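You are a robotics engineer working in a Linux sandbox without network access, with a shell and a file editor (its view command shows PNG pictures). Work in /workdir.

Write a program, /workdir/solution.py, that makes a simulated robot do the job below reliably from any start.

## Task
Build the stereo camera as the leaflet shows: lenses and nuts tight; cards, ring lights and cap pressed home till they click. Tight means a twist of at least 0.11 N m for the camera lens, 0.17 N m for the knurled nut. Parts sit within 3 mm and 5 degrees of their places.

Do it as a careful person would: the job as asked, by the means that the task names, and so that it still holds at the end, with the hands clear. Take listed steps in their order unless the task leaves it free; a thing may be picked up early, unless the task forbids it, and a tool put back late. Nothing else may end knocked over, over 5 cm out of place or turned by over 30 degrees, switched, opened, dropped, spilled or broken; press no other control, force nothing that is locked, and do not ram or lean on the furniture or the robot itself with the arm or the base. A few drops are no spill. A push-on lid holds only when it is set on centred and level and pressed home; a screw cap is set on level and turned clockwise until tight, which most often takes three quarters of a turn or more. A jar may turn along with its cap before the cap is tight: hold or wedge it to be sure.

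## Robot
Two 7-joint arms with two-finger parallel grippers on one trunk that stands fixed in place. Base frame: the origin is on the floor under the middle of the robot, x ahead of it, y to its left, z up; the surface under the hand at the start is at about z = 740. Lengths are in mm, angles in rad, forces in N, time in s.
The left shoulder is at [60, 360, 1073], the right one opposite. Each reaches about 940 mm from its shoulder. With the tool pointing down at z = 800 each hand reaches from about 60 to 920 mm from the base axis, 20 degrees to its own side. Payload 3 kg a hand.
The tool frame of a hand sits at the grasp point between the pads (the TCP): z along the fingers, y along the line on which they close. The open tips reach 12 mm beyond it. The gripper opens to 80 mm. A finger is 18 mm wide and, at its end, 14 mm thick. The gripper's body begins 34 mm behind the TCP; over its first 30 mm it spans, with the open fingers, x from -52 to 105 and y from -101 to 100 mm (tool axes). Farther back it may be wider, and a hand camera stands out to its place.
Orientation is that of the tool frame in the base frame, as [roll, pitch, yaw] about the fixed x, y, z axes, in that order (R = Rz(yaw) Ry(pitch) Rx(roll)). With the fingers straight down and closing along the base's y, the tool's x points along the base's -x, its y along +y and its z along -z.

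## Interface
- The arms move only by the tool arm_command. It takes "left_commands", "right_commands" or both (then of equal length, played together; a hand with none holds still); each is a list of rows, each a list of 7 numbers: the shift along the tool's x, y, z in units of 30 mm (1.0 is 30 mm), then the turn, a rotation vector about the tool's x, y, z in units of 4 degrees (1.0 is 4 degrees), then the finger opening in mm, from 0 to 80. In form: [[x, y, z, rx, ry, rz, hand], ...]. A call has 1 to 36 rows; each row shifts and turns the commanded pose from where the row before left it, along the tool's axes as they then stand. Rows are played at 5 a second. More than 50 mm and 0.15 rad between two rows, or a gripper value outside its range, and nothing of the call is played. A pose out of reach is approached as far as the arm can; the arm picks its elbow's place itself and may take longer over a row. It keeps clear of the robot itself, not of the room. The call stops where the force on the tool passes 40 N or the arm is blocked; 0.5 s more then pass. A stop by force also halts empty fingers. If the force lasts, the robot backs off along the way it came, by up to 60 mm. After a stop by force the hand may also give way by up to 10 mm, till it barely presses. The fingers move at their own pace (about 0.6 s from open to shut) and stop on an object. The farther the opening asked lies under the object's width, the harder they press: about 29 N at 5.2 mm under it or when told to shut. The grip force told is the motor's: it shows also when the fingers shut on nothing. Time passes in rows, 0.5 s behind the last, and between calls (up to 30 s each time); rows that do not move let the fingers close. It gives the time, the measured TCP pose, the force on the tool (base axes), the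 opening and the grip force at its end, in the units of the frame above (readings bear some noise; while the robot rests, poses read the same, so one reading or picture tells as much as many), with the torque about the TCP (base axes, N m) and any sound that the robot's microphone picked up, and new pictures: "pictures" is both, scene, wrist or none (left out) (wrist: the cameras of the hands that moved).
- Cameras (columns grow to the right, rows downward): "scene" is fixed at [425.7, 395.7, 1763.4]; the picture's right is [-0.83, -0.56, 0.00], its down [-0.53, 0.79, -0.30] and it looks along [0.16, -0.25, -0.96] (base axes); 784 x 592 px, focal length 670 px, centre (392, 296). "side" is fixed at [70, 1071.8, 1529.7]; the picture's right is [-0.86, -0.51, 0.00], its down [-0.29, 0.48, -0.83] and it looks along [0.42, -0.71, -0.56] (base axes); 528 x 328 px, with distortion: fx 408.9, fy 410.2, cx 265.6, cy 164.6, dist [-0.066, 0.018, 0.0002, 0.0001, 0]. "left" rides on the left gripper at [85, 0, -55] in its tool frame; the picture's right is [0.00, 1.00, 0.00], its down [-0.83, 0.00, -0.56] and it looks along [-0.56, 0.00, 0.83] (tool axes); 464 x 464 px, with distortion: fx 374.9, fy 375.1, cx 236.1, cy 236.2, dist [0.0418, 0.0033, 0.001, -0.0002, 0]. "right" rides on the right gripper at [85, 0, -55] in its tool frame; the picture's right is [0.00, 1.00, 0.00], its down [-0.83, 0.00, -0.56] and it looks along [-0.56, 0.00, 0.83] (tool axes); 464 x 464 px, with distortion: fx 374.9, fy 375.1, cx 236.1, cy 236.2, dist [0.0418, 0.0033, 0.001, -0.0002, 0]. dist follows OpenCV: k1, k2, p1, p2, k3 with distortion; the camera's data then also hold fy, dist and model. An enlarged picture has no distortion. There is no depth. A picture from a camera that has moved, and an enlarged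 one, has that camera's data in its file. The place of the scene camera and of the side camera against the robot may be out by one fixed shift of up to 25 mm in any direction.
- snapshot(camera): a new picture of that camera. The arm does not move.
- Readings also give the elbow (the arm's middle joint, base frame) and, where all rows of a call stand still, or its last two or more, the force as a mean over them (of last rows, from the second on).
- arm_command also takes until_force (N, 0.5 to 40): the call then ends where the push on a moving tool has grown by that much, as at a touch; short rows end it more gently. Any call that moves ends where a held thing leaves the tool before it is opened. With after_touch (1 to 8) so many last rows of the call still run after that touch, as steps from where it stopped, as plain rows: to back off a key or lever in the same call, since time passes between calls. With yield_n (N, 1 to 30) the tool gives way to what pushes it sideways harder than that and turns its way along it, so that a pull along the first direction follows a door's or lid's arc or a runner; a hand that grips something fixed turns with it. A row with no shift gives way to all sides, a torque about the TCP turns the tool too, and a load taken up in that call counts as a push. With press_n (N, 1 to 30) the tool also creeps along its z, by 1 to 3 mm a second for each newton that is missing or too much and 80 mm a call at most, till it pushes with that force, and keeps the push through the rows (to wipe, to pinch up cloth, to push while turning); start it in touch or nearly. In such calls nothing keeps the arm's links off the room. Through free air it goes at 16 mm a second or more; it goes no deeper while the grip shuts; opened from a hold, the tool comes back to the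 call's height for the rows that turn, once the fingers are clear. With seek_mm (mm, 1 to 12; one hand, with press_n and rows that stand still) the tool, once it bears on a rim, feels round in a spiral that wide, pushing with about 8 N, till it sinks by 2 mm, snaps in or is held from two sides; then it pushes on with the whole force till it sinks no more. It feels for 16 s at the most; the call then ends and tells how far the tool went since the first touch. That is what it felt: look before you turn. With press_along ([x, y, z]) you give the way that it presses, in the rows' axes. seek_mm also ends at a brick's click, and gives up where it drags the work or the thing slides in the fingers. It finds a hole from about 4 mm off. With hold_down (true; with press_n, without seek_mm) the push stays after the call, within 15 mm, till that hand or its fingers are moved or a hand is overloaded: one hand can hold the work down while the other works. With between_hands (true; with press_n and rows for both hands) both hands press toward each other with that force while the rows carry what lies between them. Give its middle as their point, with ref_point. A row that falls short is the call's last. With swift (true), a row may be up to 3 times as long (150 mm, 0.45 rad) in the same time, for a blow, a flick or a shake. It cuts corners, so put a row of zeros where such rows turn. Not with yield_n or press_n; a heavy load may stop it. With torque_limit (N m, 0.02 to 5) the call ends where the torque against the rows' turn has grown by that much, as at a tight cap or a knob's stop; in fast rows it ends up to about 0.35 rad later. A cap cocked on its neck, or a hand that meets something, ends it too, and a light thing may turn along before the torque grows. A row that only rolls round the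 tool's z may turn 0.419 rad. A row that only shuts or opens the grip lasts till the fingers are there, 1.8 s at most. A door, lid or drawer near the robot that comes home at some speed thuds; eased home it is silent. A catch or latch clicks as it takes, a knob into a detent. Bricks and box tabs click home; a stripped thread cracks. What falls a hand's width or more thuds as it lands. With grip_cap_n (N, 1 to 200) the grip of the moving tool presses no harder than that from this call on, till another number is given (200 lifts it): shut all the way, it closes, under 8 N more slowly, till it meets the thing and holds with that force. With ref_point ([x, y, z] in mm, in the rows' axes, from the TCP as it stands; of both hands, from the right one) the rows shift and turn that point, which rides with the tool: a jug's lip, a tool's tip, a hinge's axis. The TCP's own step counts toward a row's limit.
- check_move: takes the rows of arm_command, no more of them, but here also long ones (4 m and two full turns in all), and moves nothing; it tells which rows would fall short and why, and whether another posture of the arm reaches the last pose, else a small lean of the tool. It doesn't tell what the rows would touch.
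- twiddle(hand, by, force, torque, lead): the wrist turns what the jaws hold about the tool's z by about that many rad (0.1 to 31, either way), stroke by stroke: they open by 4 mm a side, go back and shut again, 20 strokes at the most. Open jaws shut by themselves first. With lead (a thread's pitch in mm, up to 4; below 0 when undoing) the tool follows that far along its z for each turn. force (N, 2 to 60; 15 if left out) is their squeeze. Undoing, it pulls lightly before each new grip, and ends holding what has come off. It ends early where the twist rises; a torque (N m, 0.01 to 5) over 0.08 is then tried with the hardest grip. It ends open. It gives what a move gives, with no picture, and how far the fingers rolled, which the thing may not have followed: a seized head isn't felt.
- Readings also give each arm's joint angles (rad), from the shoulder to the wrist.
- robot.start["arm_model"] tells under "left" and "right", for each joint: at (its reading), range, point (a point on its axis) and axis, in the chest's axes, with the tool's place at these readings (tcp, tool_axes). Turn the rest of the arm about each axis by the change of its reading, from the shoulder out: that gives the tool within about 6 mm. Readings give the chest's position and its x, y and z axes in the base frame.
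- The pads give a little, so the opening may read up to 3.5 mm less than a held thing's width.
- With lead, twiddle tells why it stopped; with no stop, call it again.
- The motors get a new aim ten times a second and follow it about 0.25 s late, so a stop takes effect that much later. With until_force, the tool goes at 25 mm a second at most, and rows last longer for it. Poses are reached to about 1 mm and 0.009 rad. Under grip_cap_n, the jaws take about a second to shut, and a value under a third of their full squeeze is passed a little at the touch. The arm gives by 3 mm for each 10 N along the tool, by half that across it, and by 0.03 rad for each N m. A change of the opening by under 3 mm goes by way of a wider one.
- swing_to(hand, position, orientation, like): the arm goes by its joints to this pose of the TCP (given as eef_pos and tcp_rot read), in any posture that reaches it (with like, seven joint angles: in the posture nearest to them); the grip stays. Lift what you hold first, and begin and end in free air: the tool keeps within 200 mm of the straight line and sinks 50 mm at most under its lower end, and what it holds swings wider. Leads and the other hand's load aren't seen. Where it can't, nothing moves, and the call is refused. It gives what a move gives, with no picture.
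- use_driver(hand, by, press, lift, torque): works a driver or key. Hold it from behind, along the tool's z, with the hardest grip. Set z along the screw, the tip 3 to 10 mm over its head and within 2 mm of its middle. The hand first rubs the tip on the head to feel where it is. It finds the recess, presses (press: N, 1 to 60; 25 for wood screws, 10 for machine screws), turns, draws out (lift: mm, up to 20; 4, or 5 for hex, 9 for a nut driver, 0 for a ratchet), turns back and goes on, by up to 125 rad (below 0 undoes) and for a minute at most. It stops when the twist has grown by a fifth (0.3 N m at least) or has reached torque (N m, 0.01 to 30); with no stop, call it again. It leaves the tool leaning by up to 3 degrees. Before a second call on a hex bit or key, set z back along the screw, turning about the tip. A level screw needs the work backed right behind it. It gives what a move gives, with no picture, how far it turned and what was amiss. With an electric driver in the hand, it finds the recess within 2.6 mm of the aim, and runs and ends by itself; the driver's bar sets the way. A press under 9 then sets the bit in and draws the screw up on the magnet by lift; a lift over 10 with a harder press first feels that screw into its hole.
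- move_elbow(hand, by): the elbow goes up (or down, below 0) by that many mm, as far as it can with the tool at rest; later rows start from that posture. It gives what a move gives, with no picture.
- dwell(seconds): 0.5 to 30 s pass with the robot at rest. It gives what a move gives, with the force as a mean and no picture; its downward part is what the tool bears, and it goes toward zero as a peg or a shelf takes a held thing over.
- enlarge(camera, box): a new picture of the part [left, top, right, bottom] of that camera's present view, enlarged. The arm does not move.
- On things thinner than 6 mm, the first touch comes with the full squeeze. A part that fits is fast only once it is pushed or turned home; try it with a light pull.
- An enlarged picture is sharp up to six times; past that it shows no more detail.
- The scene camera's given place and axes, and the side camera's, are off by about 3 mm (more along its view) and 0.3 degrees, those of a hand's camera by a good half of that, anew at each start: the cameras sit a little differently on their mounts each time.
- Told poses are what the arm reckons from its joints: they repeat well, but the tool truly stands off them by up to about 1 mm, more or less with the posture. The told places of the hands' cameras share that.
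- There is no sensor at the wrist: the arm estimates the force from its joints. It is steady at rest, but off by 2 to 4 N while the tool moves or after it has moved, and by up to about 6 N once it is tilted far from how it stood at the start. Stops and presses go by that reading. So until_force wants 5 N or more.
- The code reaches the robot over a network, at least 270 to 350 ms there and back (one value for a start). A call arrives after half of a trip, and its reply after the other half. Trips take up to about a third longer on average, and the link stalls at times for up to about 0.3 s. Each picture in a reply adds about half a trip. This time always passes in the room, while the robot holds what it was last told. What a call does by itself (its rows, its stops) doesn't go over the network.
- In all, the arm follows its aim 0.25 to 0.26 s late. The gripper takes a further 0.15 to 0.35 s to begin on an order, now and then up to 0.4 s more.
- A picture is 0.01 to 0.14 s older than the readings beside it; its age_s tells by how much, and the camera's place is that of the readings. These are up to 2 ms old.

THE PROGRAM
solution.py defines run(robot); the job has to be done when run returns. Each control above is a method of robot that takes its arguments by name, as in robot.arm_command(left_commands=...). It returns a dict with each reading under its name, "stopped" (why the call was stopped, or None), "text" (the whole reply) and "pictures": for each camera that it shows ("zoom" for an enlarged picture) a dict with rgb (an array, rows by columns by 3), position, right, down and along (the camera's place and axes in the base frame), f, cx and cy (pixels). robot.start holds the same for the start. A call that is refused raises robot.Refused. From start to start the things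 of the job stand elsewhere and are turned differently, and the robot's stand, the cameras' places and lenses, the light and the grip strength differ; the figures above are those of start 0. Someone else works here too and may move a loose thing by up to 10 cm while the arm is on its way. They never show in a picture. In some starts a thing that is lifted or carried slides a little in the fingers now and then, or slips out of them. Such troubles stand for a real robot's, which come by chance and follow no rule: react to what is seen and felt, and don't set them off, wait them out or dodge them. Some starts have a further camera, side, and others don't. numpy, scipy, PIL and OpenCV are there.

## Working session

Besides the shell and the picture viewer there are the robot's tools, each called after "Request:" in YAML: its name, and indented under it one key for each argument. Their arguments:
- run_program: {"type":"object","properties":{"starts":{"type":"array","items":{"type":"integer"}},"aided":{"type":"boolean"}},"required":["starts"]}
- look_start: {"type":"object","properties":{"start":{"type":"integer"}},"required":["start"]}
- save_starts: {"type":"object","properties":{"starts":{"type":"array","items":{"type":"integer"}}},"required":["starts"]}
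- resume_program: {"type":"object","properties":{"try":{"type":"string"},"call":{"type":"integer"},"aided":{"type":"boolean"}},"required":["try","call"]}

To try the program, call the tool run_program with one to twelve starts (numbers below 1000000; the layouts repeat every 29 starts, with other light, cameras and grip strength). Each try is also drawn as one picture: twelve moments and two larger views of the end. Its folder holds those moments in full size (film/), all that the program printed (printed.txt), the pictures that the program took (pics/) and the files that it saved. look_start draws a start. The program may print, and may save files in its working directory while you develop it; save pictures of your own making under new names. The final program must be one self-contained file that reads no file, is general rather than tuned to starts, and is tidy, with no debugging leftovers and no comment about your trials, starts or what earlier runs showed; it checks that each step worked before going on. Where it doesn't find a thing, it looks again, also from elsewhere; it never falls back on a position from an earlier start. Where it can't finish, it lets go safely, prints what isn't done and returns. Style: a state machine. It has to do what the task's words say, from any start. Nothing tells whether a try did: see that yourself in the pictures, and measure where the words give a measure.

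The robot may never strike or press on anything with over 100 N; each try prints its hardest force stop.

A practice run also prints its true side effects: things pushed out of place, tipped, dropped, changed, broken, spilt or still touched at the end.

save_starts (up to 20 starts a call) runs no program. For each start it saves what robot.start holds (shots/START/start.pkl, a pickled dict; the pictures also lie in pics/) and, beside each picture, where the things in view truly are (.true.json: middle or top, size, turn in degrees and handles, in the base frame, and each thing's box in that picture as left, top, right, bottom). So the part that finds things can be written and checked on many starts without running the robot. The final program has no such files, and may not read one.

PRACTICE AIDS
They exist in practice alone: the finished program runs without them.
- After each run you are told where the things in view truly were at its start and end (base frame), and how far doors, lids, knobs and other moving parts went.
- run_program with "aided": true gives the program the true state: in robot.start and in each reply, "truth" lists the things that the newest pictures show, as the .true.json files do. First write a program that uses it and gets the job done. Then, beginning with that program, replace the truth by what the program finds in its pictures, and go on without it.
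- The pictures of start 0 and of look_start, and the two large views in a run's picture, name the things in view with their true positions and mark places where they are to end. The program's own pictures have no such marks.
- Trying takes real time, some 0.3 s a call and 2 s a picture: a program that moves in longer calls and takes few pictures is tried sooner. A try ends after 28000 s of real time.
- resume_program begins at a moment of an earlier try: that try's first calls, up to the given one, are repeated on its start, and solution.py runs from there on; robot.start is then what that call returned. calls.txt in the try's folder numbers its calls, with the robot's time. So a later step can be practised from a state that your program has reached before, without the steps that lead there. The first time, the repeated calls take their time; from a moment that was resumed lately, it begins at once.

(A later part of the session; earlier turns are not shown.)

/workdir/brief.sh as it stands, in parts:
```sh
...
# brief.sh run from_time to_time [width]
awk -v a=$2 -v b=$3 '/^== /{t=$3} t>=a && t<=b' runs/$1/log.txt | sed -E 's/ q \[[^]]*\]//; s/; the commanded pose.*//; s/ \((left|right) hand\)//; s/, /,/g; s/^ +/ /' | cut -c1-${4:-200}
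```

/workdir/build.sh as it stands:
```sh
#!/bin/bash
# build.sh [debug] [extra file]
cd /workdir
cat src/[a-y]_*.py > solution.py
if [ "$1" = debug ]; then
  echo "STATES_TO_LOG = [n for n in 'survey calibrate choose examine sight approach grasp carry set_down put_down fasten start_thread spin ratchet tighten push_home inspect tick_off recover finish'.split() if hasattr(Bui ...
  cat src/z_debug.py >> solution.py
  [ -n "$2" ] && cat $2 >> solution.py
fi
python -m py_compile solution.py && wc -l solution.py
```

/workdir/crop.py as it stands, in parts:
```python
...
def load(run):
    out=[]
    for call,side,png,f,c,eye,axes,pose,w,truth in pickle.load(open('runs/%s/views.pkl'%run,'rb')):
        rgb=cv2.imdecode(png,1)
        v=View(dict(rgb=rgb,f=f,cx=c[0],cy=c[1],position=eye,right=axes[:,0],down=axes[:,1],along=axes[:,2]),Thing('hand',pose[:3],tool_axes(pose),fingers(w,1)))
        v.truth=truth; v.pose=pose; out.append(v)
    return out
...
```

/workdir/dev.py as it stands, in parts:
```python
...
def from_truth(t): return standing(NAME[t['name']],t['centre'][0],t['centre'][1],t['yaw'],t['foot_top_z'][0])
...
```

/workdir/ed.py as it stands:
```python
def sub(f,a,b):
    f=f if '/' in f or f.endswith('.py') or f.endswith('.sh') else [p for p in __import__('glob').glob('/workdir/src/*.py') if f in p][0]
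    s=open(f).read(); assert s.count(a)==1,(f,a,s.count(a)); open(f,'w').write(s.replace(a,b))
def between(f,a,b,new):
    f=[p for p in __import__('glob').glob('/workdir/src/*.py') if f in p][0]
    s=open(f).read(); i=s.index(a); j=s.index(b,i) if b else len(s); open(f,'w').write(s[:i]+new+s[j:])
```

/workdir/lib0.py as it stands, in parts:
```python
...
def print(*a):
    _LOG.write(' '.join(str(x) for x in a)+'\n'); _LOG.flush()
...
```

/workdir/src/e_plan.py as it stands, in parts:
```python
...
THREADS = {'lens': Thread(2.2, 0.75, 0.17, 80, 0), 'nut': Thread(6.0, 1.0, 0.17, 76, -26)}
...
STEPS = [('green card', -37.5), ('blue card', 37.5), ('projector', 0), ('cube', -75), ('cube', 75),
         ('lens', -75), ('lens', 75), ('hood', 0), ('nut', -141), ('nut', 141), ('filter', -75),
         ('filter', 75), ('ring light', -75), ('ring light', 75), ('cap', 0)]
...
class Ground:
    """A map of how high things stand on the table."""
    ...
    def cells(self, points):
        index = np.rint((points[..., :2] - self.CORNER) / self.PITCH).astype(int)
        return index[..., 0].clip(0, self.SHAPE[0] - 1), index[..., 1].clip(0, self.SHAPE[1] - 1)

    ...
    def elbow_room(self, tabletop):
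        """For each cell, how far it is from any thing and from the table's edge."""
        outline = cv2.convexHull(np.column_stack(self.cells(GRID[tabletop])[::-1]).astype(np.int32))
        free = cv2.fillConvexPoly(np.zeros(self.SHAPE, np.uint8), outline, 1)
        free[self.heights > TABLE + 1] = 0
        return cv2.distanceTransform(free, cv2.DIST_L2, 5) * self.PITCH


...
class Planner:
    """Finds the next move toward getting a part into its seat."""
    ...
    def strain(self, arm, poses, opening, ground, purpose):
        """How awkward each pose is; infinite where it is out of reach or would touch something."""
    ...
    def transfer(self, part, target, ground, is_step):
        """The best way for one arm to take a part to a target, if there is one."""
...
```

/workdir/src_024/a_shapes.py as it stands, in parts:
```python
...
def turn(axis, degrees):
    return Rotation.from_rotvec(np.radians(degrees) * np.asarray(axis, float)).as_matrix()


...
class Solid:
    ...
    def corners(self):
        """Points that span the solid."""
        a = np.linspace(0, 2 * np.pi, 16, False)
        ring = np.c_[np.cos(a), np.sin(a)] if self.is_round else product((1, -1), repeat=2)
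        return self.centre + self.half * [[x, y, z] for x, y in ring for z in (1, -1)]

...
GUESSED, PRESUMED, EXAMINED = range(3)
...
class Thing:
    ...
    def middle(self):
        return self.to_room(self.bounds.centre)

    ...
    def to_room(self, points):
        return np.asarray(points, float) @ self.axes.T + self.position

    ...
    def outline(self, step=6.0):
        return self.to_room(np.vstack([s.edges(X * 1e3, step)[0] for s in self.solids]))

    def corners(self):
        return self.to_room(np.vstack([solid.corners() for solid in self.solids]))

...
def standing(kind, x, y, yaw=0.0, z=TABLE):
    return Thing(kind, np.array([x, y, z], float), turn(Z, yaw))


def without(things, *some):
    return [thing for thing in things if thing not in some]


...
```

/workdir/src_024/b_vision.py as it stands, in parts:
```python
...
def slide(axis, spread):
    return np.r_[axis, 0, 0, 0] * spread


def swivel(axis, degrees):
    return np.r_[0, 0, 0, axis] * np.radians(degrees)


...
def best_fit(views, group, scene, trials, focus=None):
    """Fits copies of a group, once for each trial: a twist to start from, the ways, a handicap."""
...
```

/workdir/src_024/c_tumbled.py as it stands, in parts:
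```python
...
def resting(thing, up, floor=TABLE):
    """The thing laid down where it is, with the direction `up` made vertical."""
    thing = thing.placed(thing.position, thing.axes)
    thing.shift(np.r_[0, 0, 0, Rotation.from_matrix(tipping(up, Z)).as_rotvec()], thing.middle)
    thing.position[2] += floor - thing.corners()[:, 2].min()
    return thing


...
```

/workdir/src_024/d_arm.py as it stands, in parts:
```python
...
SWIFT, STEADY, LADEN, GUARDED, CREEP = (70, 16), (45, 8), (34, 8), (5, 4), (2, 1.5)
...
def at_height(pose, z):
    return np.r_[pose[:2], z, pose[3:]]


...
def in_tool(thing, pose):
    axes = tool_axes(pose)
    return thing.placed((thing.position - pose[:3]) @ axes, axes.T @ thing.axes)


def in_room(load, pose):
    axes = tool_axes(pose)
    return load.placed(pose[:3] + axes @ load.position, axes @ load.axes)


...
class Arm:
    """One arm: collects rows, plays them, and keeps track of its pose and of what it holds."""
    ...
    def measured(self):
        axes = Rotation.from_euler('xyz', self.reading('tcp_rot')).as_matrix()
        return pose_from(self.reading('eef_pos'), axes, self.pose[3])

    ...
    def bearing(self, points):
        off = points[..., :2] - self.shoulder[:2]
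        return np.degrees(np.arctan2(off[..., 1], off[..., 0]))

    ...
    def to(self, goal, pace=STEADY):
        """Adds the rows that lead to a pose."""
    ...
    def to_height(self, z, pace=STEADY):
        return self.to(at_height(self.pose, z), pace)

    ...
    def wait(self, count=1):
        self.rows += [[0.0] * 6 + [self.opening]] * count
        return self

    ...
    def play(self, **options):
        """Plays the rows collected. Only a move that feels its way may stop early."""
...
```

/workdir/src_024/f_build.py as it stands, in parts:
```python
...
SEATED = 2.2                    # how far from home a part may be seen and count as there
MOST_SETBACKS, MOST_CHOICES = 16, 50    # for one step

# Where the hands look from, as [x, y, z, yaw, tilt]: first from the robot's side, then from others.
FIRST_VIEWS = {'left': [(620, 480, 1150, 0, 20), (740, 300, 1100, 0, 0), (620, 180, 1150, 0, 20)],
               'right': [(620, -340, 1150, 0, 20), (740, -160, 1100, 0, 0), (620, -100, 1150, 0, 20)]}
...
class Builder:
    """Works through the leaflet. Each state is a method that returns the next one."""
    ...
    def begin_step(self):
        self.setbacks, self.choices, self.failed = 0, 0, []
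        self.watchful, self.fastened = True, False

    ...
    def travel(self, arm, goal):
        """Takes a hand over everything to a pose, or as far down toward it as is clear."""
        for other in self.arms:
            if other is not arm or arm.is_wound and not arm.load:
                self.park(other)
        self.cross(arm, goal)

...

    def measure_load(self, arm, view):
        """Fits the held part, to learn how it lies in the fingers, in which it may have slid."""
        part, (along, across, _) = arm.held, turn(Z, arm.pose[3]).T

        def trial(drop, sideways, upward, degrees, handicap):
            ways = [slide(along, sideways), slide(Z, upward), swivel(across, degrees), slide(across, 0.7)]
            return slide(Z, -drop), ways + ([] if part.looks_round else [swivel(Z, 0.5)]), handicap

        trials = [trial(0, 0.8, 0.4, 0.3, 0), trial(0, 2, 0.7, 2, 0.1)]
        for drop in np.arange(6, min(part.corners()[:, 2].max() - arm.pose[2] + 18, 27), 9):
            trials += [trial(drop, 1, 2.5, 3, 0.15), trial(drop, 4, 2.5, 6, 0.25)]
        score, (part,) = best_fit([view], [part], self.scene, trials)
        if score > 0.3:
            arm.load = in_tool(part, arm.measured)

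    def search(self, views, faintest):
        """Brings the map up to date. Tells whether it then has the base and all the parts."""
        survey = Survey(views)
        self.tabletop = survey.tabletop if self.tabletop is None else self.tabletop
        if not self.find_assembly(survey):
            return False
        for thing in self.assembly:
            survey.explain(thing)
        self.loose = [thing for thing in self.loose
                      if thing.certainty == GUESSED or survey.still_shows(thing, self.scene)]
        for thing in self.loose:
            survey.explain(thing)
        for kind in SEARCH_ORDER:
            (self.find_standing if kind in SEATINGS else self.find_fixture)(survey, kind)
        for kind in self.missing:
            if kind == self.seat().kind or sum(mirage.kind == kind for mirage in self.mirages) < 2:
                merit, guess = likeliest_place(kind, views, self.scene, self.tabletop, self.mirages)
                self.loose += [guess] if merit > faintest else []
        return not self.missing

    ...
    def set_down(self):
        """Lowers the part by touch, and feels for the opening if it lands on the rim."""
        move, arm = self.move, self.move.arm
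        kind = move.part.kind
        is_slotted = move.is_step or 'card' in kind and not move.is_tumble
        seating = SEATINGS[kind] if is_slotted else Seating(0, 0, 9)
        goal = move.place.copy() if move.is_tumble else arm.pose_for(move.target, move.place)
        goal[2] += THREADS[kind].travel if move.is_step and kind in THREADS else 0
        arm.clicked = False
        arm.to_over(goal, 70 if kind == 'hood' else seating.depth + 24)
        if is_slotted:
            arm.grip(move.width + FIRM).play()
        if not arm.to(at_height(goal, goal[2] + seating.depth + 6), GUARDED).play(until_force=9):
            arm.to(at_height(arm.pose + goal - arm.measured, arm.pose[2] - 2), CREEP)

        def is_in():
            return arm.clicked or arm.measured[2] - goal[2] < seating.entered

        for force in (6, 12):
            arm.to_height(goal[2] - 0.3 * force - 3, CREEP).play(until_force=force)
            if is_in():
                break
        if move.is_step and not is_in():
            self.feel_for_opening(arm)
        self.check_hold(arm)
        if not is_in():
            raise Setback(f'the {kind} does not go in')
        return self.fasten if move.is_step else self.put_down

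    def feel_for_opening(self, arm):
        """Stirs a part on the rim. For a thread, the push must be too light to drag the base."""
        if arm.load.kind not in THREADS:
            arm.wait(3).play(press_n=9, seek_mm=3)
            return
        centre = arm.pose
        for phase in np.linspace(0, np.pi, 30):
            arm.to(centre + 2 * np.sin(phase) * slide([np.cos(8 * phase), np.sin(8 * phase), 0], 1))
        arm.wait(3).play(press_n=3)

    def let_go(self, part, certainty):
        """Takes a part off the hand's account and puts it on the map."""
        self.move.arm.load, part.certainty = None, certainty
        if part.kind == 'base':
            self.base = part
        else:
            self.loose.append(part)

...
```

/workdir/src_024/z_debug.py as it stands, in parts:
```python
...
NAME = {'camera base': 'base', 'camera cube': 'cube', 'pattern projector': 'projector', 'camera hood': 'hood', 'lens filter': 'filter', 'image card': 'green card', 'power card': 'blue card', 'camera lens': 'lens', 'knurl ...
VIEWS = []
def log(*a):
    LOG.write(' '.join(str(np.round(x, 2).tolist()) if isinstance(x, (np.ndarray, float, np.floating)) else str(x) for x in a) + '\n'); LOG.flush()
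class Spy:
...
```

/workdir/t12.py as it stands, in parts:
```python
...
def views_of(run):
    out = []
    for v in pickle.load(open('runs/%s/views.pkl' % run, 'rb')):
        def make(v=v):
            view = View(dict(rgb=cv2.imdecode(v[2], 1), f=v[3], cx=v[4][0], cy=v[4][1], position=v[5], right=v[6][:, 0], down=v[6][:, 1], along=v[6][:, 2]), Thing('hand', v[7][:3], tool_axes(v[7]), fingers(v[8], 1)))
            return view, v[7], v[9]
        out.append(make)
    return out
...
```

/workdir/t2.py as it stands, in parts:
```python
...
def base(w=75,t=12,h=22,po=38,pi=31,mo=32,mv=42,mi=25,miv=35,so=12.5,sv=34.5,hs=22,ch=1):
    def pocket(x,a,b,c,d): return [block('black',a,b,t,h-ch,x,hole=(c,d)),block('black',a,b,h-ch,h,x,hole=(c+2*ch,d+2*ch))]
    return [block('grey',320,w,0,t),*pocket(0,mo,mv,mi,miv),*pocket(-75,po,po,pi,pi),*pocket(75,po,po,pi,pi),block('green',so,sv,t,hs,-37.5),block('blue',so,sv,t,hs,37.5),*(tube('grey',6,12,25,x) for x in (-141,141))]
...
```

```bash
cd /workdir && export OMP_NUM_THREADS=1 && python - <<'EOF'
from ed import *
between('f_build', "    def measure_load(self, arm, view):", "    def search(self", '''    def measure_load(self, arm, view):
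        """Fits the held part, to learn how it lies in the fingers, in which it may have slid."""
        part, (along, across, _) = arm.held, turn(Z, arm.pose[3]).T
        lever = part.position - arm.measured[:3]

        def trial(drop, swing, sideways, upward, degrees, handicap):
            twist = slide(turn(across, swing) @ lever - lever - drop * Z, 1) + swivel(across, swing)
            ways = [slide(along, sideways), slide(Z, upward), swivel(across, degrees), slide(across, 0.7)]
            return twist, ways + ([] if part.looks_round else [swivel(Z, 0.5)]), handicap

        trials = [trial(0, 0, 0.8, 0.4, 0.3, 0), trial(0, 0, 2, 0.7, 2, 0.1)]
        for drop in np.arange(6, min(part.corners()[:, 2].max() - arm.pose[2] + 18, 27), 9):
            trials += [trial(drop, 0, 1, 2.5, 3, 0.15), trial(drop, 0, 4, 2.5, 6, 0.25)]
        if self.move.retries:
            trials += [trial(0, swing, 2, 2, 3, 0.15) for swing in (-18, -9, 9, 18)]
        score, (part,) = best_fit([view], [part], self.scene, trials)
        if score > 0.3:
            arm.load = in_tool(part, arm.measured)

''')
sub('f_build', """        if move.is_step and not is_in():
            self.feel_for_opening(arm)
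""", """        if is_slotted and not is_in():
            self.feel_for_opening(arm, is_in)
""")
between('f_build', "    def feel_for_opening(self, arm):", "    def let_go(self", '''    def feel_for_opening(self, arm, is_in):
        """Seeks the opening for a part that has landed on its rim."""
        kind, centre = arm.load.kind, arm.pose
        if 'card' in kind:          # rubbing on the rim would swivel it in the fingers
            for tap in TAPS:
                above = centre + slide(turn(Z, centre[3]) @ [*tap, 3], 1)
                arm.to_height(above[2], CREEP).to(above, CREEP).wait()
                arm.to_height(centre[2] - 8, CREEP).play(until_force=7)
                if is_in():
                    break
        elif kind in THREADS:       # a harder push would drag the base
            for phase in np.linspace(0, np.pi, 30):
                arm.to(centre + 2 * np.sin(phase) * slide(turn(Z, 458 * phase) @ X, 1))
            arm.wait(3).play(press_n=3)
        else:
            arm.wait(3).play(press_n=9, seek_mm=3)

''')
sub('f_build', "MOST_SETBACKS, MOST_CHOICES = 16, 50    # for one step\n", """MOST_SETBACKS, MOST_CHOICES = 16, 50    # for one step
TAPS = [(1.6, 0), (-1.6, 0), (0, 1.4), (0, -1.4), (1.6, 1.4), (-1.6, -1.4), (1.6, -1.4), (-1.6, 1.4),
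        (3.2, 0), (-3.2, 0)]    # where to try a card's slot, along and across it
""")
EOF
python - <<'EOF'
from t12 import *
V=views_of('024_start8')
for k,retries in ((13,1),(14,1),(15,1),(18,1)):
    view,pose,T=V[k]()
    kind='green card' if k<16 else 'blue card'
    t=[t for t in T if NAME.get(t['name'])==kind][0]
    pick=np.array([726.1,259.2,785.8,-0.35,-10,0]); card0=standing(kind,725.7,259.35,89.7,745)
    arm=types.SimpleNamespace(load=in_tool(card0,pick),pose=pose,measured=pose); arm.held=in_room(arm.load,pose)
    b=types.SimpleNamespace(scene=[from_truth(x) for x in T if x['name']=='camera base'],move=types.SimpleNamespace(retries=retries))
    Builder.measure_load(b,arm,view); h=in_room(arm.load,pose)
    print(k,h.middle.round(1),round(h.lean,1),h.axes[:,2].round(2),t['centre'],t['tilt'])
EOF
```

```text
13 [ 617.5 -106.3  856.6] 0.4 [-0.01  0.    1.  ] [616.0, -105.0, 857.0] 0
14 [ 618.4 -106.5  851.3] 17.7 [-0.3   0.03  0.95] [616.0, -105.0, 851.0] 18
15 [ 619.7 -105.   853.3] 17.2 [-0.3   0.01  0.96] [616.0, -104.0, 853.0] 15
18 [ 628.6 -182.1  854.8] 0.5 [-0.01 -0.    1.  ] [628.0, -181.0, 855.0] 0
```

```bash
cd /workdir && cat > exp_hood.py <<'EOF'

def run(robot):
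    """development only: cards aimed wrong on purpose, then the hood pushed over several times"""
    STEPS.insert(2, STEPS.pop(7))
    b = Builder(Spy(robot)); state = dict(n=0, rng=None)
    _pose_for = Arm.pose_for
    def pose_for(s, target, near):
        p = _pose_for(s, target, near)
        if 'card' in target.kind and not b.move.retries:
            if state['rng'] is None: state['rng'] = np.random.default_rng(int(abs(b.base.position[1]) * 10))
            if target.kind not in state:
                a = state['rng'].uniform(0, 360); state[target.kind] = turn(Z, a) @ X * state['rng'].uniform(1.8, 2.8); log('R offset', target.kind, state[target.kind])
            p[:3] += turn(Z, p[3]) @ state[target.kind]
        return p
    Arm.pose_for = pose_for
    def sight(s):
        state['n'] += 1; log('R standing', state['n'], s.robot.last['t'])
        if state['n'] > 3: return s.finish
        rng = state['rng']; hood = s.move.part; rest = without(s.scene, hood); ground = Ground(rest)
        P = Planner(s.arms, s.loose, without(s.scene, *s.loose), s.tabletop, []); room = ground.elbow_room(s.tabletop)
        for _ in range(3000):
            place = standing('hood', rng.uniform(520, 830), rng.uniform(-350, 450), rng.uniform(0, 360))
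            fallen = resting(place, -place.axes[:, 1]); fallen.position += place.axes[:, 1] * 70
            if min(room[ground.cells(t.outline(10.))].min() for t in (place, fallen)) < 25: continue
            m = P.transfer(hood, place, ground, False)
            if not m or m.width < 30: continue
            opts = []
            for arm in s.arms:
                for yaw in place.yaw + 90 + np.arange(-720, 720, 180):
                    if abs(yaw - arm.bearing(place.position) - np.mean(arm.twist_range)) < 150:
                        poses = np.array([[*place.to_room([0, y, 78]), yaw, 0, 0] for y in (-50, 40)])
                        opts.append((P.strain(arm, poses, 1, ground, 'put').sum(), arm, poses))
            cost, arm, poses = min(opts, key=lambda o: o[0])
            if cost < 12: break
        else: return s.finish
        s.move = m; st = s.approach
        while st != s.choose: st = st()
        arm.opening = 0; s.travel(arm, at_height(poses[0], 880)); arm.to(poses[0]).wait().to(poses[1], (8, 2)).to_height(900).play()
        for t in s.loose:
            if t.kind == 'hood': t.position = t.position + place.axes[:, 1] * 60; t.certainty = GUESSED
        s.begin_step(); log('R pushed', place.position, place.yaw)
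        return s.choose
    Builder.sight = sight
    try: b.run()
    finally:
        log('end', b.robot.last['t'], len(b.mounted))
        pickle.dump([(v[0], v[1], cv2.imencode('.png', v[2])[1]) + v[3:] for v in VIEWS], open('views.pkl', 'wb'))
EOF
./build.sh debug exp_hood.py
```

```text
2386 solution.py
```

Request:
run_program:
  starts: [0,1,2,3,4,8]
  aided: true

```text
start 0: the program ran to its end; ended at 240 s after 126 calls; force stops 0; side effects: none; picture: runs/025_start0/film.png
truly, at the start (base frame, mm): camera base middle [559.0, 181.0, 752.0], turned 89.0 degrees; camera cube middle [592.0, 382.0, 759.0], turned 149.0 degrees; camera cube middle [844.0, 499.0, 759.0], turned -112.0 degrees; pattern projector middle [831.0, 428.0, 771.0], turned -128.0 degrees; camera hood middle [774.0, 221.0, 782.0], turned -113.0 degrees; lens filter middle [802.0, -45.0, 747.0], turned -93.0 degrees; lens filter middle [702.0, -49.0, 747.0], turned 156.0 degrees; image card middle [725.0, 410.0, 769.0], turned -90.0 degrees; power card middle [725.0, 470.0, 769.0], turned -90.0 degrees; camera lens middle [605.0, -233.0, 755.0], turned -65.0 degrees; camera lens middle [752.0, -197.0, 755.0], turned 3.0 degrees; knurled nut middle [572.0, 481.0, 748.0], turned 138.0 degrees; ring light middle [538.0, -28.0, 749.0], turned -76.0 degrees; knurled nut middle [659.0, 308.0, 748.0], turned -15.0 degrees; ring light middle [491.0, -152.0, 749.0], turned -33.0 degrees; projector cap middle [646.0, -2.0, 747.0], turned 78.0 degrees
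truly, at the end (base frame, mm): camera base middle [559.0, 181.0, 752.0], turned 88.0 degrees; camera cube middle [592.0, 382.0, 759.0], turned 149.0 degrees; camera cube middle [844.0, 499.0, 759.0], turned -112.0 degrees; pattern projector middle [831.0, 428.0, 771.0], turned -128.0 degrees; camera hood middle [766.0, 152.0, 782.0], turned -41.0 degrees; lens filter middle [802.0, -45.0, 747.0], turned -93.0 degrees; lens filter middle [702.0, -49.0, 747.0], turned 156.0 degrees; image card middle [558.0, 143.0, 776.0], turned -92.0 degrees; power card middle [561.0, 219.0, 776.0], turned -92.0 degrees; camera lens middle [605.0, -233.0, 755.0], turned -65.0 degrees; camera lens middle [752.0, -197.0, 755.0], turned 3.0 degrees; knurled nut middle [572.0, 481.0, 748.0], turned 138.0 degrees; ring light middle [538.0, -28.0, 749.0], turned -76.0 degrees; knurled nut middle [659.0, 308.0, 748.0], turned -15.0 degrees; ring light middle [491.0, -152.0, 749.0], turned -33.0 degrees; projector cap middle [646.0, -2.0, 747.0], turned 78.0 degrees
Setback: the fingers did not get hold of the hood
Not done: hood
Not done: projector
Not done: cube
Not done: cube
Not done: lens
Not done: lens
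Not done: nut
Not done: nut
Not done: filter
Not done: filter
Not done: ring light
Not done: ring light
Not done: cap

start 1: the program ran to its end; ended at 410 s after 215 calls; force stops 0; side effects: none; picture: runs/025_start1/film.png
truly, at the start (base frame, mm): camera base middle [579.0, 223.0, 752.0], turned -87.0 degrees; camera cube middle [739.0, 367.0, 759.0], turned 5.0 degrees; camera cube middle [534.0, 567.0, 759.0], turned 133.0 degrees; pattern projector middle [539.0, 668.0, 771.0], turned 151.0 degrees; camera hood middle [720.0, 2.0, 782.0], turned -91.0 degrees; lens filter middle [818.0, 131.0, 747.0], turned -40.0 degrees; lens filter middle [519.0, -41.0, 747.0], turned -117.0 degrees; image card middle [725.0, 460.0, 769.0], turned -90.0 degrees; power card middle [725.0, 520.0, 769.0], turned -90.0 degrees; camera lens middle [826.0, 33.0, 755.0], turned 159.0 degrees; camera lens middle [456.0, 168.0, 755.0], turned 81.0 degrees; knurled nut middle [484.0, 420.0, 748.0], turned 57.0 degrees; ring light middle [782.0, -244.0, 749.0], turned -115.0 degrees; knurled nut middle [694.0, 584.0, 748.0], turned 165.0 degrees; ring light middle [523.0, -132.0, 749.0], turned 70.0 degrees; projector cap middle [705.0, -215.0, 747.0], turned 65.0 degrees
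truly, at the end (base frame, mm): camera base middle [578.0, 220.0, 752.0], turned -87.0 degrees; camera cube middle [739.0, 367.0, 759.0], turned 5.0 degrees; camera cube middle [534.0, 567.0, 759.0], turned 133.0 degrees; pattern projector middle [539.0, 668.0, 771.0], turned 151.0 degrees; camera hood middle [658.0, -394.0, 782.0], turned 142.0 degrees; lens filter middle [818.0, 131.0, 747.0], turned -40.0 degrees; lens filter middle [519.0, -41.0, 747.0], turned -117.0 degrees; image card middle [576.0, 258.0, 776.0], turned -87.0 degrees; power card middle [580.0, 182.0, 776.0], turned -86.0 degrees; camera lens middle [826.0, 33.0, 755.0], turned 159.0 degrees; camera lens middle [456.0, 168.0, 755.0], turned 81.0 degrees; knurled nut middle [484.0, 420.0, 748.0], turned 57.0 degrees; ring light middle [782.0, -244.0, 749.0], turned -115.0 degrees; knurled nut middle [694.0, 584.0, 748.0], turned 165.0 degrees; ring light middle [523.0, -132.0, 749.0], turned 70.0 degrees; projector cap middle [705.0, -215.0, 747.0], turned 65.0 degrees
Setback: the hood is not where it was thought to be
Setback: the hood is not where it was thought to be
Setback: the hood is not where it was thought to be
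Setback: the hood is not where it was thought to be
Not done: hood
Not done: projector
Not done: cube
Not done: cube
Not done: lens
Not done: lens
Not done: nut
Not done: nut
Not done: filter
Not done: filter
Not done: ring light
Not done: ring light
Not done: cap

start 2: the program ran to its end; ended at 149 s after 71 calls; force stops 0; side effects: none; picture: runs/025_start2/film.png
truly, at the start (base frame, mm): camera base middle [703.0, 86.0, 752.0], turned -89.0 degrees; camera cube middle [531.0, 439.0, 759.0], turned -112.0 degrees; camera cube middle [557.0, 523.0, 759.0], turned 86.0 degrees; pattern projector middle [741.0, 450.0, 771.0], turned -24.0 degrees; camera hood middle [847.0, 64.0, 782.0], turned -91.0 degrees; lens filter middle [569.0, -230.0, 747.0], turned -91.0 degrees; lens filter middle [550.0, -300.0, 747.0], turned -125.0 degrees; image card middle [775.0, 310.0, 769.0], turned -90.0 degrees; power card middle [775.0, 370.0, 769.0], turned -90.0 degrees; camera lens middle [541.0, -55.0, 755.0], turned -29.0 degrees; camera lens middle [508.0, -214.0, 755.0], turned -115.0 degrees; knurled nut middle [837.0, 401.0, 748.0], turned -95.0 degrees; ring light middle [762.0, -423.0, 749.0], turned 72.0 degrees; knurled nut middle [612.0, 341.0, 748.0], turned -93.0 degrees; ring light middle [775.0, -268.0, 749.0], turned 12.0 degrees; projector cap middle [685.0, -223.0, 747.0], turned 111.0 degrees
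truly, at the end (base frame, mm): camera base middle [703.0, 86.0, 752.0], turned -89.0 degrees; camera cube middle [531.0, 439.0, 759.0], turned -112.0 degrees; camera cube middle [557.0, 523.0, 759.0], turned 86.0 degrees; pattern projector middle [741.0, 450.0, 771.0], turned -24.0 degrees; camera hood middle [557.0, 159.0, 782.0], turned -91.0 degrees; lens filter middle [569.0, -230.0, 747.0], turned -91.0 degrees; lens filter middle [550.0, -300.0, 747.0], turned -125.0 degrees; image card middle [702.0, 124.0, 776.0], turned -88.0 degrees; power card middle [704.0, 49.0, 776.0], turned -89.0 degrees; camera lens middle [541.0, -55.0, 755.0], turned -29.0 degrees; camera lens middle [508.0, -214.0, 755.0], turned -115.0 degrees; knurled nut middle [837.0, 401.0, 748.0], turned -95.0 degrees; ring light middle [762.0, -423.0, 749.0], turned 72.0 degrees; knurled nut middle [612.0, 341.0, 748.0], turned -93.0 degrees; ring light middle [775.0, -268.0, 749.0], turned 12.0 degrees; projector cap middle [685.0, -223.0, 747.0], turned 111.0 degrees
Not done: hood
Not done: projector
Not done: cube
Not done: cube
Not done: lens
Not done: lens
Not done: nut
Not done: nut
Not done: filter
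Not done: filter
Not done: ring light
Not done: ring light
Not done: cap

start 3: the program ran to its end; ended at 326 s after 159 calls; force stops 0; side effects: none; picture: runs/025_start3/film.png
truly, at the start (base frame, mm): camera base middle [591.0, 198.0, 752.0], turned -96.0 degrees; camera cube middle [864.0, 449.0, 759.0], turned 157.0 degrees; camera cube middle [725.0, 677.0, 759.0], turned -170.0 degrees; pattern projector middle [493.0, 385.0, 771.0], turned 2.0 degrees; camera hood middle [843.0, 155.0, 782.0], turned 85.0 degrees; lens filter middle [730.0, 53.0, 747.0], turned 167.0 degrees; lens filter middle [764.0, 169.0, 747.0], turned -10.0 degrees; image card middle [725.0, 460.0, 769.0], turned -90.0 degrees; power card middle [725.0, 520.0, 769.0], turned -90.0 degrees; camera lens middle [549.0, -56.0, 755.0], turned -124.0 degrees; camera lens middle [545.0, -132.0, 755.0], turned -147.0 degrees; knurled nut middle [617.0, 564.0, 748.0], turned 39.0 degrees; ring light middle [488.0, 155.0, 749.0], turned -101.0 degrees; knurled nut middle [684.0, 357.0, 748.0], turned -124.0 degrees; ring light middle [478.0, 19.0, 749.0], turned -121.0 degrees; projector cap middle [640.0, -150.0, 747.0], turned -90.0 degrees
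truly, at the end (base frame, mm): camera base middle [590.0, 198.0, 752.0], turned -95.0 degrees; camera cube middle [864.0, 449.0, 759.0], turned 157.0 degrees; camera cube middle [725.0, 677.0, 759.0], turned -170.0 degrees; pattern projector middle [493.0, 385.0, 771.0], turned 2.0 degrees; camera hood middle [635.0, -276.0, 782.0], turned -28.0 degrees; lens filter middle [730.0, 53.0, 747.0], turned 167.0 degrees; lens filter middle [764.0, 169.0, 747.0], turned -10.0 degrees; image card middle [594.0, 236.0, 776.0], turned -95.0 degrees; power card middle [587.0, 161.0, 776.0], turned -95.0 degrees; camera lens middle [549.0, -56.0, 755.0], turned -124.0 degrees; camera lens middle [545.0, -132.0, 755.0], turned -147.0 degrees; knurled nut middle [617.0, 564.0, 748.0], turned 39.0 degrees; ring light middle [488.0, 155.0, 749.0], turned -101.0 degrees; knurled nut middle [684.0, 357.0, 748.0], turned -124.0 degrees; ring light middle [478.0, 19.0, 749.0], turned -121.0 degrees; projector cap middle [640.0, -150.0, 747.0], turned -90.0 degrees
Setback: the hood has left the fingers
Not done: hood
Not done: projector
Not done: cube
Not done: cube
Not done: lens
Not done: lens
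Not done: nut
Not done: nut
Not done: filter
Not done: filter
Not done: ring light
Not done: ring light
Not done: cap

start 4: the program ran to its end; ended at 167 s after 82 calls; force stops 0; side effects: none; picture: runs/025_start4/film.png
truly, at the start (base frame, mm): camera base middle [680.0, 50.0, 752.0], turned -90.0 degrees; camera cube middle [547.0, 12.0, 759.0], turned 135.0 degrees; camera cube middle [636.0, 334.0, 759.0], turned -175.0 degrees; pattern projector middle [875.0, 328.0, 771.0], turned -141.0 degrees; camera hood middle [864.0, 83.0, 782.0], turned -73.0 degrees; lens filter middle [683.0, -404.0, 747.0], turned -171.0 degrees; lens filter middle [669.0, -210.0, 747.0], turned -12.0 degrees; image card middle [775.0, 310.0, 769.0], turned -90.0 degrees; power card middle [775.0, 370.0, 769.0], turned -90.0 degrees; camera lens middle [605.0, 16.0, 755.0], turned 44.0 degrees; camera lens middle [585.0, -290.0, 755.0], turned -11.0 degrees; knurled nut middle [550.0, 181.0, 748.0], turned 39.0 degrees; ring light middle [553.0, -78.0, 749.0], turned 178.0 degrees; knurled nut middle [908.0, 389.0, 748.0], turned 93.0 degrees; ring light middle [835.0, -240.0, 749.0], turned -14.0 degrees; projector cap middle [727.0, -197.0, 747.0], turned 31.0 degrees
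truly, at the end (base frame, mm): camera base middle [679.0, 50.0, 752.0], turned -90.0 degrees; camera cube middle [547.0, 12.0, 759.0], turned 135.0 degrees; camera cube middle [636.0, 334.0, 759.0], turned -175.0 degrees; pattern projector middle [875.0, 328.0, 771.0], turned -141.0 degrees; camera hood middle [793.0, 74.0, 782.0], turned -68.0 degrees; lens filter middle [683.0, -404.0, 747.0], turned -171.0 degrees; lens filter middle [669.0, -210.0, 747.0], turned -12.0 degrees; image card middle [679.0, 88.0, 776.0], turned -90.0 degrees; power card middle [679.0, 11.0, 776.0], turned -89.0 degrees; camera lens middle [605.0, 16.0, 755.0], turned 44.0 degrees; camera lens middle [585.0, -290.0, 755.0], turned -11.0 degrees; knurled nut middle [550.0, 181.0, 748.0], turned 39.0 degrees; ring light middle [553.0, -78.0, 749.0], turned 178.0 degrees; knurled nut middle [908.0, 389.0, 748.0], turned 93.0 degrees; ring light middle [835.0, -240.0, 749.0], turned -14.0 degrees; projector cap middle [727.0, -197.0, 747.0], turned 31.0 degrees
Setback: the hood is not where it was thought to be
Not done: hood
Not done: projector
Not done: cube
Not done: cube
Not done: lens
Not done: lens
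Not done: nut
Not done: nut
Not done: filter
Not done: filter
Not done: ring light
Not done: ring light
Not done: cap

start 8: the program ran to its end; ended at 396 s after 199 calls; force stops 0; side effects: none; picture: runs/025_start8/film.png
truly, at the start (base frame, mm): camera base middle [614.0, -142.0, 752.0], turned -94.0 degrees; camera cube middle [624.0, 348.0, 759.0], turned -110.0 degrees; camera cube middle [520.0, 47.0, 759.0], turned -130.0 degrees; pattern projector middle [538.0, 282.0, 771.0], turned 38.0 degrees; camera hood middle [771.0, 80.0, 782.0], turned 78.0 degrees; lens filter middle [510.0, -438.0, 747.0], turned 97.0 degrees; lens filter middle [552.0, -381.0, 747.0], turned -16.0 degrees; image card middle [725.0, 260.0, 769.0], turned -90.0 degrees; power card middle [725.0, 320.0, 769.0], turned -90.0 degrees; camera lens middle [782.0, -344.0, 755.0], turned -113.0 degrees; camera lens middle [745.0, -226.0, 755.0], turned 177.0 degrees; knurled nut middle [522.0, 170.0, 748.0], turned 152.0 degrees; ring light middle [507.0, -53.0, 749.0], turned 25.0 degrees; knurled nut middle [735.0, 405.0, 748.0], turned 177.0 degrees; ring light middle [808.0, -280.0, 749.0], turned 178.0 degrees; projector cap middle [699.0, -347.0, 747.0], turned -3.0 degrees
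truly, at the end (base frame, mm): camera base middle [616.0, -142.0, 752.0], turned -94.0 degrees; camera cube middle [624.0, 348.0, 759.0], turned -110.0 degrees; camera cube middle [520.0, 47.0, 759.0], turned -130.0 degrees; pattern projector middle [538.0, 282.0, 771.0], turned 38.0 degrees; camera hood middle [815.0, 59.0, 782.0], turned -156.0 degrees; lens filter middle [510.0, -438.0, 747.0], turned 97.0 degrees; lens filter middle [552.0, -381.0, 747.0], turned -16.0 degrees; image card middle [619.0, -104.0, 776.0], turned -95.0 degrees; power card middle [613.0, -180.0, 776.0], turned 86.0 degrees; camera lens middle [782.0, -344.0, 755.0], turned -113.0 degrees; camera lens middle [745.0, -226.0, 755.0], turned 177.0 degrees; knurled nut middle [522.0, 170.0, 748.0], turned 152.0 degrees; ring light middle [507.0, -53.0, 749.0], turned 25.0 degrees; knurled nut middle [735.0, 405.0, 748.0], turned 177.0 degrees; ring light middle [808.0, -280.0, 749.0], turned 178.0 degrees; projector cap middle [699.0, -347.0, 747.0], turned -3.0 degrees
Setback: the green card has left the fingers
Not done: hood
Not done: projector
Not done: cube
Not done: cube
Not done: lens
Not done: lens
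Not done: nut
Not done: nut
Not done: filter
Not done: filter
Not done: ring light
Not done: ring light
Not done: cap
```

```bash
cd /workdir; for s in 0 1 2 3 4 8; do echo "--- $s"; grep -E "^(R |!!|end|   (plan .* hood|identify|likeliest|STALE))|snap|== push_home" runs/025_start$s/log.txt | sed -E 's/ q \[[^]]*\]//; s/, /,/g' | cut -c1-170; done
```

```text
--- 0
R offset green card [-1.17,-1.45,0.0]
   . 40 70.2 l 8 {'until': 18} [558.3,142.5,791.4] F [-1.0,-1.9,2.4] Tz 0.12 w 9.7 28.5 ['heard: snap',"stopped in row 8 (left hand): force; the commanded pose now lies o
R offset blue card [1.2,1.49,0.0]
   . 56 99.5 l 9 {'until': 18} [560.7,218.8,791.3] F [-1.2,-0.8,2.2] Tz 0.07 w 9.7 29.0 ['heard: snap',"stopped in row 9 (left hand): force; the commanded pose now lies o
   plan left hood step 53.8 [774.3,220.49,805.0,-112.79,0.0,0.0] -> [559.21,180.32,817.03,-91.67,0.0,0.0] cost 0.28 cpu 0.04
R standing 1 102.6
R pushed [780.22,160.64,740.0] 92.33
   identify hood sure 0.78 [702.32,158.05,782.0] lean 0 guess [720.53,157.85,782.0] truth [703.0,158.0,782.0] yaw -87.0 tilt 0 foot 740.0
   plan left hood step 53.8 [702.32,158.05,805.0,-86.71,0.0,0.0] -> [559.21,180.32,817.03,-91.67,0.0,0.0] cost 0.17 cpu 0.03
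R standing 2 144.5
R pushed [777.93,106.21,740.0] -39.97
   identify hood sure 0.89 [826.24,165.65,782.0] lean 0 guess [817.03,151.75,782.0] truth [826.0,165.0,782.0] yaw -41.0 tilt 0 foot 740.0
   plan left hood step 53.8 [826.24,165.65,805.0,-41.19,0.0,0.0] -> [559.21,180.32,817.03,-91.67,0.0,0.0] cost 1.65 cpu 0.03
R standing 3 188.1
!! grasp Setback the fingers did not get hold of the hood 
   identify hood sure 0.84 [766.16,152.33,782.0] lean 0 guess [825.81,164.93,782.0] truth [766.0,152.0,782.0] yaw -41.0 tilt 0 foot 740.0
   plan left hood step 53.8 [766.16,152.33,805.0,-41.45,0.0,0.0] -> [559.42,180.67,817.03,-91.5,0.0,0.0] cost 0.16 cpu 0.03
R standing 4 232.0
end 239.5 2
--- 1
R offset green card [0.67,-1.74,0.0]
   . 43 80.1 l 8 {'until': 18} [575.9,259.2,792.1] F [0.5,1.5,-1.0] Tz 0.0 w 9.6 28.7 ['heard: snap',"stopped in row 8 (left hand): force; the commanded pose now lies on 
R offset blue card [-1.25,-2.38,0.0]
   . 58 107.7 l 8 {'until': 12} [580.4,182.5,790.3] F [1.0,1.7,-1.5] Tz -0.09 w 9.6 29.1 ['heard: snap',"stopped in row 8 (left hand): force; the commanded pose now lies 
   plan left hood step 53.8 [720.85,0.42,805.0,-90.74,0.0,0.0] -> [577.84,220.05,816.85,-86.81,0.0,0.0] cost 0.15 cpu 0.03
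R standing 1 113.1
R pushed [630.38,-333.68,740.0] 140.06
   identify hood sure 0.44 [590.39,-401.7,782.0] lean 0 guess [592.93,-379.37,782.0] truth [580.0,-393.0,782.0] yaw 140.0 tilt 0 foot 740.0
!! examine Setback the hood is not where it was thought to be 
   likeliest hood 6 merit 0.46 [512.0,-328.0,782.0] truth [580.0,-393.0,782.0] yaw 140.0 tilt 0 foot 740.0
   identify hood sure 0.38 [570.71,-401.82,785.67] lean 92 guess [512.0,-328.0,782.0] truth [580.0,-393.0,782.0] yaw 140.0 tilt 0 foot 740.0
!! examine Setback the hood is not where it was thought to be 
   likeliest hood 6 merit 0.37 [660.0,-460.0,782.0] truth [580.0,-393.0,782.0] yaw 140.0 tilt 0 foot 740.0
   identify hood sure 0.10 [604.8,-420.99,765.51] lean 94 guess [660.0,-460.0,782.0] truth [580.0,-393.0,782.0] yaw 140.0 tilt 0 foot 740.0
!! examine Setback the hood is not where it was thought to be 
   likeliest hood 6 merit 0.36 [544.0,-344.0,782.0] truth [580.0,-393.0,782.0] yaw 140.0 tilt 0 foot 740.0
   identify hood sure 0.83 [580.82,-393.52,782.0] lean 0 guess [544.0,-344.0,782.0] truth [580.0,-393.0,782.0] yaw 140.0 tilt 0 foot 740.0
   plan right hood step 53.8 [580.82,-393.52,805.0,-40.13,0.0,0.0] -> [578.07,219.64,816.85,93.16,0.0,0.0] cost 1.08 cpu 0.03
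R standing 2 277.5
R pushed [707.46,-334.47,740.0] 141.41
   identify hood sure 0.32 [687.67,-417.25,784.89] lean 0 guess [670.39,-381.45,782.0] truth [658.0,-394.0,782.0] yaw 142.0 tilt 0 foot 740.0
!! examine Setback the hood is not where it was thought to be 
   likeliest hood 6 merit 0.50 [604.0,-344.0,782.0] truth [658.0,-394.0,782.0] yaw 142.0 tilt 0 foot 740.0
   identify hood sure 0.85 [658.95,-394.15,782.0] lean 0 guess [604.0,-344.0,782.0] truth [658.0,-394.0,782.0] yaw 142.0 tilt 0 foot 740.0
   plan right hood step 53.8 [658.95,-394.15,805.0,-38.19,0.0,0.0] -> [578.16,219.31,816.85,93.16,0.0,0.0] cost 1.06 cpu 0.03
R standing 3 359.9
   STALE
R pushed [738.23,-322.49,740.0] 144.1
   STALE
   identify hood sure 0.87 [658.78,-394.58,783.39] lean 0 guess [623.77,-442.75,782.0] truth [658.0,-394.0,782.0] yaw 142.0 tilt 0 foot 740.0
   plan right hood step 53.8 [658.96,-394.46,806.39,-38.2,0.0,0.0] -> [578.31,219.59,816.85,93.17,0.0,0.0] cost 1.08 cpu 0.03
R standing 4 403.4
end 409.7 2
--- 2
R offset green card [-2.28,0.06,0.0]
   . 40 69.0 l 8 {'until': 12} [700.5,123.6,791.3] F [-3.3,3.7,11.3] Tz -0.03 w 9.7 29.4 ['heard: snap']
R offset blue card [1.38,1.98,0.0]
   . 56 98.8 l 8 {'until': 18} [702.2,48.8,790.1] F [-4.5,0.6,12.3] Tz 0.05 w 9.7 28.7 ['heard: snap']
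   plan left hood relocate 20.0 [846.12,65.02,832.99,-30.93,-18.0,0.0] -> [556.0,160.0,832.99,-30.93,-18.0,0.0] cost 16.34 cpu 0.44
   plan left hood step 53.8 [556.78,160.35,805.0,-90.83,0.0,0.0] -> [702.01,87.12,817.08,-88.64,0.0,0.0] cost 0.15 cpu 0.03
R standing 1 126.8
end 148.7 2
--- 3
   likeliest lens 6 merit 0.34 [548.0,-136.0,755.65] truth [545.0,-132.0,755.0] yaw -147.0 tilt 0 foot 740.0
   identify lens sure 0.85 [545.37,-132.6,755.65] lean 0 guess [548.0,-136.0,755.65] truth [545.0,-132.0,755.0] yaw -147.0 tilt 0 foot 740.0
R offset green card [-2.59,0.42,0.0]
   . 51 100.7 l 8 {'until': 18} [592.3,235.7,791.7] F [-0.3,-0.9,1.9] Tz 0.14 w 9.5 34.0 ['heard: snap',"stopped in row 8 (left hand): force; the commanded pose now lies 
R offset blue card [2.05,0.54,0.0]
   . 66 129.6 l 8 {'until': 12} [586.4,160.5,791.0] F [-1.0,-2.8,1.3] Tz 0.11 w 9.5 34.0 ['heard: snap',"stopped in row 8 (left hand): force; the commanded pose now lies 
   plan left hood relocate 20.0 [842.85,152.86,832.99,-64.79,-18.0,0.0] -> [772.0,-104.0,832.99,-4.79,-18.0,0.0] cost 18.36 cpu 0.33
   plan right hood step 53.8 [771.85,-103.69,805.0,145.17,0.0,0.0] -> [590.09,197.27,816.73,85.07,0.0,0.0] cost 0.67 cpu 0.03
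R standing 1 160.2
R pushed [759.57,-201.76,740.0] -86.3
   identify hood sure 0.96 [834.44,-198.76,782.0] lean 0 guess [819.63,-197.86,782.0] truth [834.0,-198.0,782.0] yaw 94.0 tilt 0 foot 740.0
   plan right hood step 53.8 [834.44,-198.76,805.0,94.3,0.0,0.0] -> [590.09,197.27,816.73,85.07,0.0,0.0] cost 2.06 cpu 0.03
R standing 2 205.1
R pushed [623.5,-326.8,740.0] -30.14
   identify hood sure 0.92 [661.63,-261.73,782.0] lean 0 guess [653.2,-274.85,782.0] truth [661.0,-261.0,782.0] yaw -31.0 tilt 0 foot 740.0
   plan right hood step 53.8 [661.63,-261.73,805.0,-30.81,0.0,0.0] -> [590.09,197.27,816.73,85.07,0.0,0.0] cost 0.69 cpu 0.03
R standing 3 252.8
!! carry Setback the hood has left the fingers 
   likeliest lens 6 merit 0.37 [552.0,-136.0,755.65] truth [545.0,-132.0,755.0] yaw -147.0 tilt 0 foot 740.0
   identify hood sure 0.53 [661.54,-291.04,784.84] lean 1 guess [634.48,-276.56,782.0] truth [635.0,-276.0,782.0] yaw -28.0 tilt 0 foot 740.0
   identify lens sure 0.79 [545.59,-132.63,755.65] lean 0 guess [552.0,-136.0,755.65] truth [545.0,-132.0,755.0] yaw -147.0 tilt 0 foot 740.0
   plan right hood step 53.8 [661.34,-291.49,807.84,-28.4,0.0,0.0] -> [589.25,197.26,816.73,85.02,0.0,0.0] cost 0.64 cpu 0.03
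R standing 4 320.5
end 325.9 2
--- 4
R offset green card [-0.24,2.02,0.0]
   . 40 67.7 l 8 {'until': 18} [680.6,88.5,790.7] F [-4.7,0.4,11.7] Tz 0.04 w 9.5 31.8 ['heard: snap']
R offset blue card [-1.87,-1.33,0.0]
   . 55 97.4 l 8 {'until': 18} [678.9,11.4,792.1] F [-5.6,4.9,12.4] Tz 0.09 w 9.5 32.0 ['heard: snap']
   plan left hood relocate 20.0 [864.11,84.69,832.99,-28.01,-18.0,0.0] -> [796.0,112.0,832.99,-58.01,-18.0,0.0] cost 17.66 cpu 0.57
!! approach Setback the hood is not where it was thought to be 
   STALE
   identify hood sure 0.83 [793.1,74.96,782.0] lean 0 guess [794.08,73.87,782.0] truth [793.0,74.0,782.0] yaw -68.0 tilt 0 foot 740.0
   plan left hood step 53.8 [793.1,74.96,805.0,-68.21,0.0,0.0] -> [678.94,50.29,817.01,-89.99,0.0,0.0] cost 1.38 cpu 0.03
R standing 1 137.2
end 166.6 2
--- 8
!! carry Setback the green card has left the fingers 
   likeliest green card 6 merit 0.71 [728.0,288.0,769.0] truth [725.0,282.0,754.0] yaw 90.0 tilt 99 foot 745.0
   identify green card sure 0.59 [725.01,281.39,754.23] lean 100 guess [728.0,288.0,769.0] truth [725.0,282.0,754.0] yaw 90.0 tilt 99 foot 745.0
   identify green card sure 0.69 [628.22,178.06,745.1] lean 90 guess [627.99,179.1,745.1] truth [628.0,179.0,745.0] yaw -90.0 tilt 90 foot 740.0
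   identify green card sure 0.90 [634.87,203.13,764.0] lean 0 guess [635.0,203.17,764.0] truth [634.0,204.0,764.0] yaw -120.0 tilt 0 foot 740.0
R offset green card [2.03,0.14,0.0]
   . 107 197.4 l 8 {'until': 18} [619.2,-105.1,790.9] F [-5.6,4.2,15.0] Tz -0.09 w 9.7 27.0 ['heard: snap']
R offset blue card [-1.76,-1.36,0.0]
   . 124 233.5 l 8 {'until': 18} [614.3,-180.0,792.9] F [-4.6,2.0,13.9] Tz 0.22 w 9.7 26.7 ['heard: snap']
   plan left hood step 53.8 [772.01,80.14,805.0,-101.85,0.0,0.0] -> [615.95,-142.49,816.99,-94.61,0.0,0.0] cost 0.37 cpu 0.03
R standing 1 237.4
R pushed [783.05,153.99,740.0] -107.87
   identify hood sure 0.84 [854.54,132.67,782.0] lean 0 guess [839.91,135.95,782.0] truth [854.0,133.0,782.0] yaw 72.0 tilt 0 foot 740.0
   plan left hood relocate 20.0 [854.54,132.67,832.18,-3.57,-10.0,0.0] -> [748.0,64.0,832.18,-123.57,-10.0,0.0] cost 15.66 cpu 0.35
   plan left hood step 53.8 [747.92,63.67,805.0,-48.87,0.0,0.0] -> [615.95,-142.49,816.99,-94.61,0.0,0.0] cost 0.09 cpu 0.03
R standing 2 304.9
R pushed [788.3,183.69,740.0] -137.6
   identify hood sure 0.80 [839.47,128.26,782.0] lean 0 guess [829.1,139.01,782.0] truth [839.0,129.0,782.0] yaw -138.0 tilt 0 foot 740.0
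   plan left hood step 53.8 [839.47,128.26,806.38,-138.06,10.0,0.0] -> [615.95,-142.49,818.37,-94.61,10.0,0.0] cost 3.18 cpu 0.03
R standing 3 345.2
R pushed [792.1,131.09,740.0] -162.77
   identify hood sure 0.76 [815.54,58.42,782.0] lean 0 guess [810.01,73.64,782.0] truth [815.0,59.0,782.0] yaw -156.0 tilt 0 foot 740.0
   plan left hood step 53.8 [815.54,58.42,806.38,-156.38,10.0,0.0] -> [615.95,-142.49,818.37,-94.61,10.0,0.0] cost 2.94 cpu 0.03
R standing 4 387.8
end 395.6 2
```

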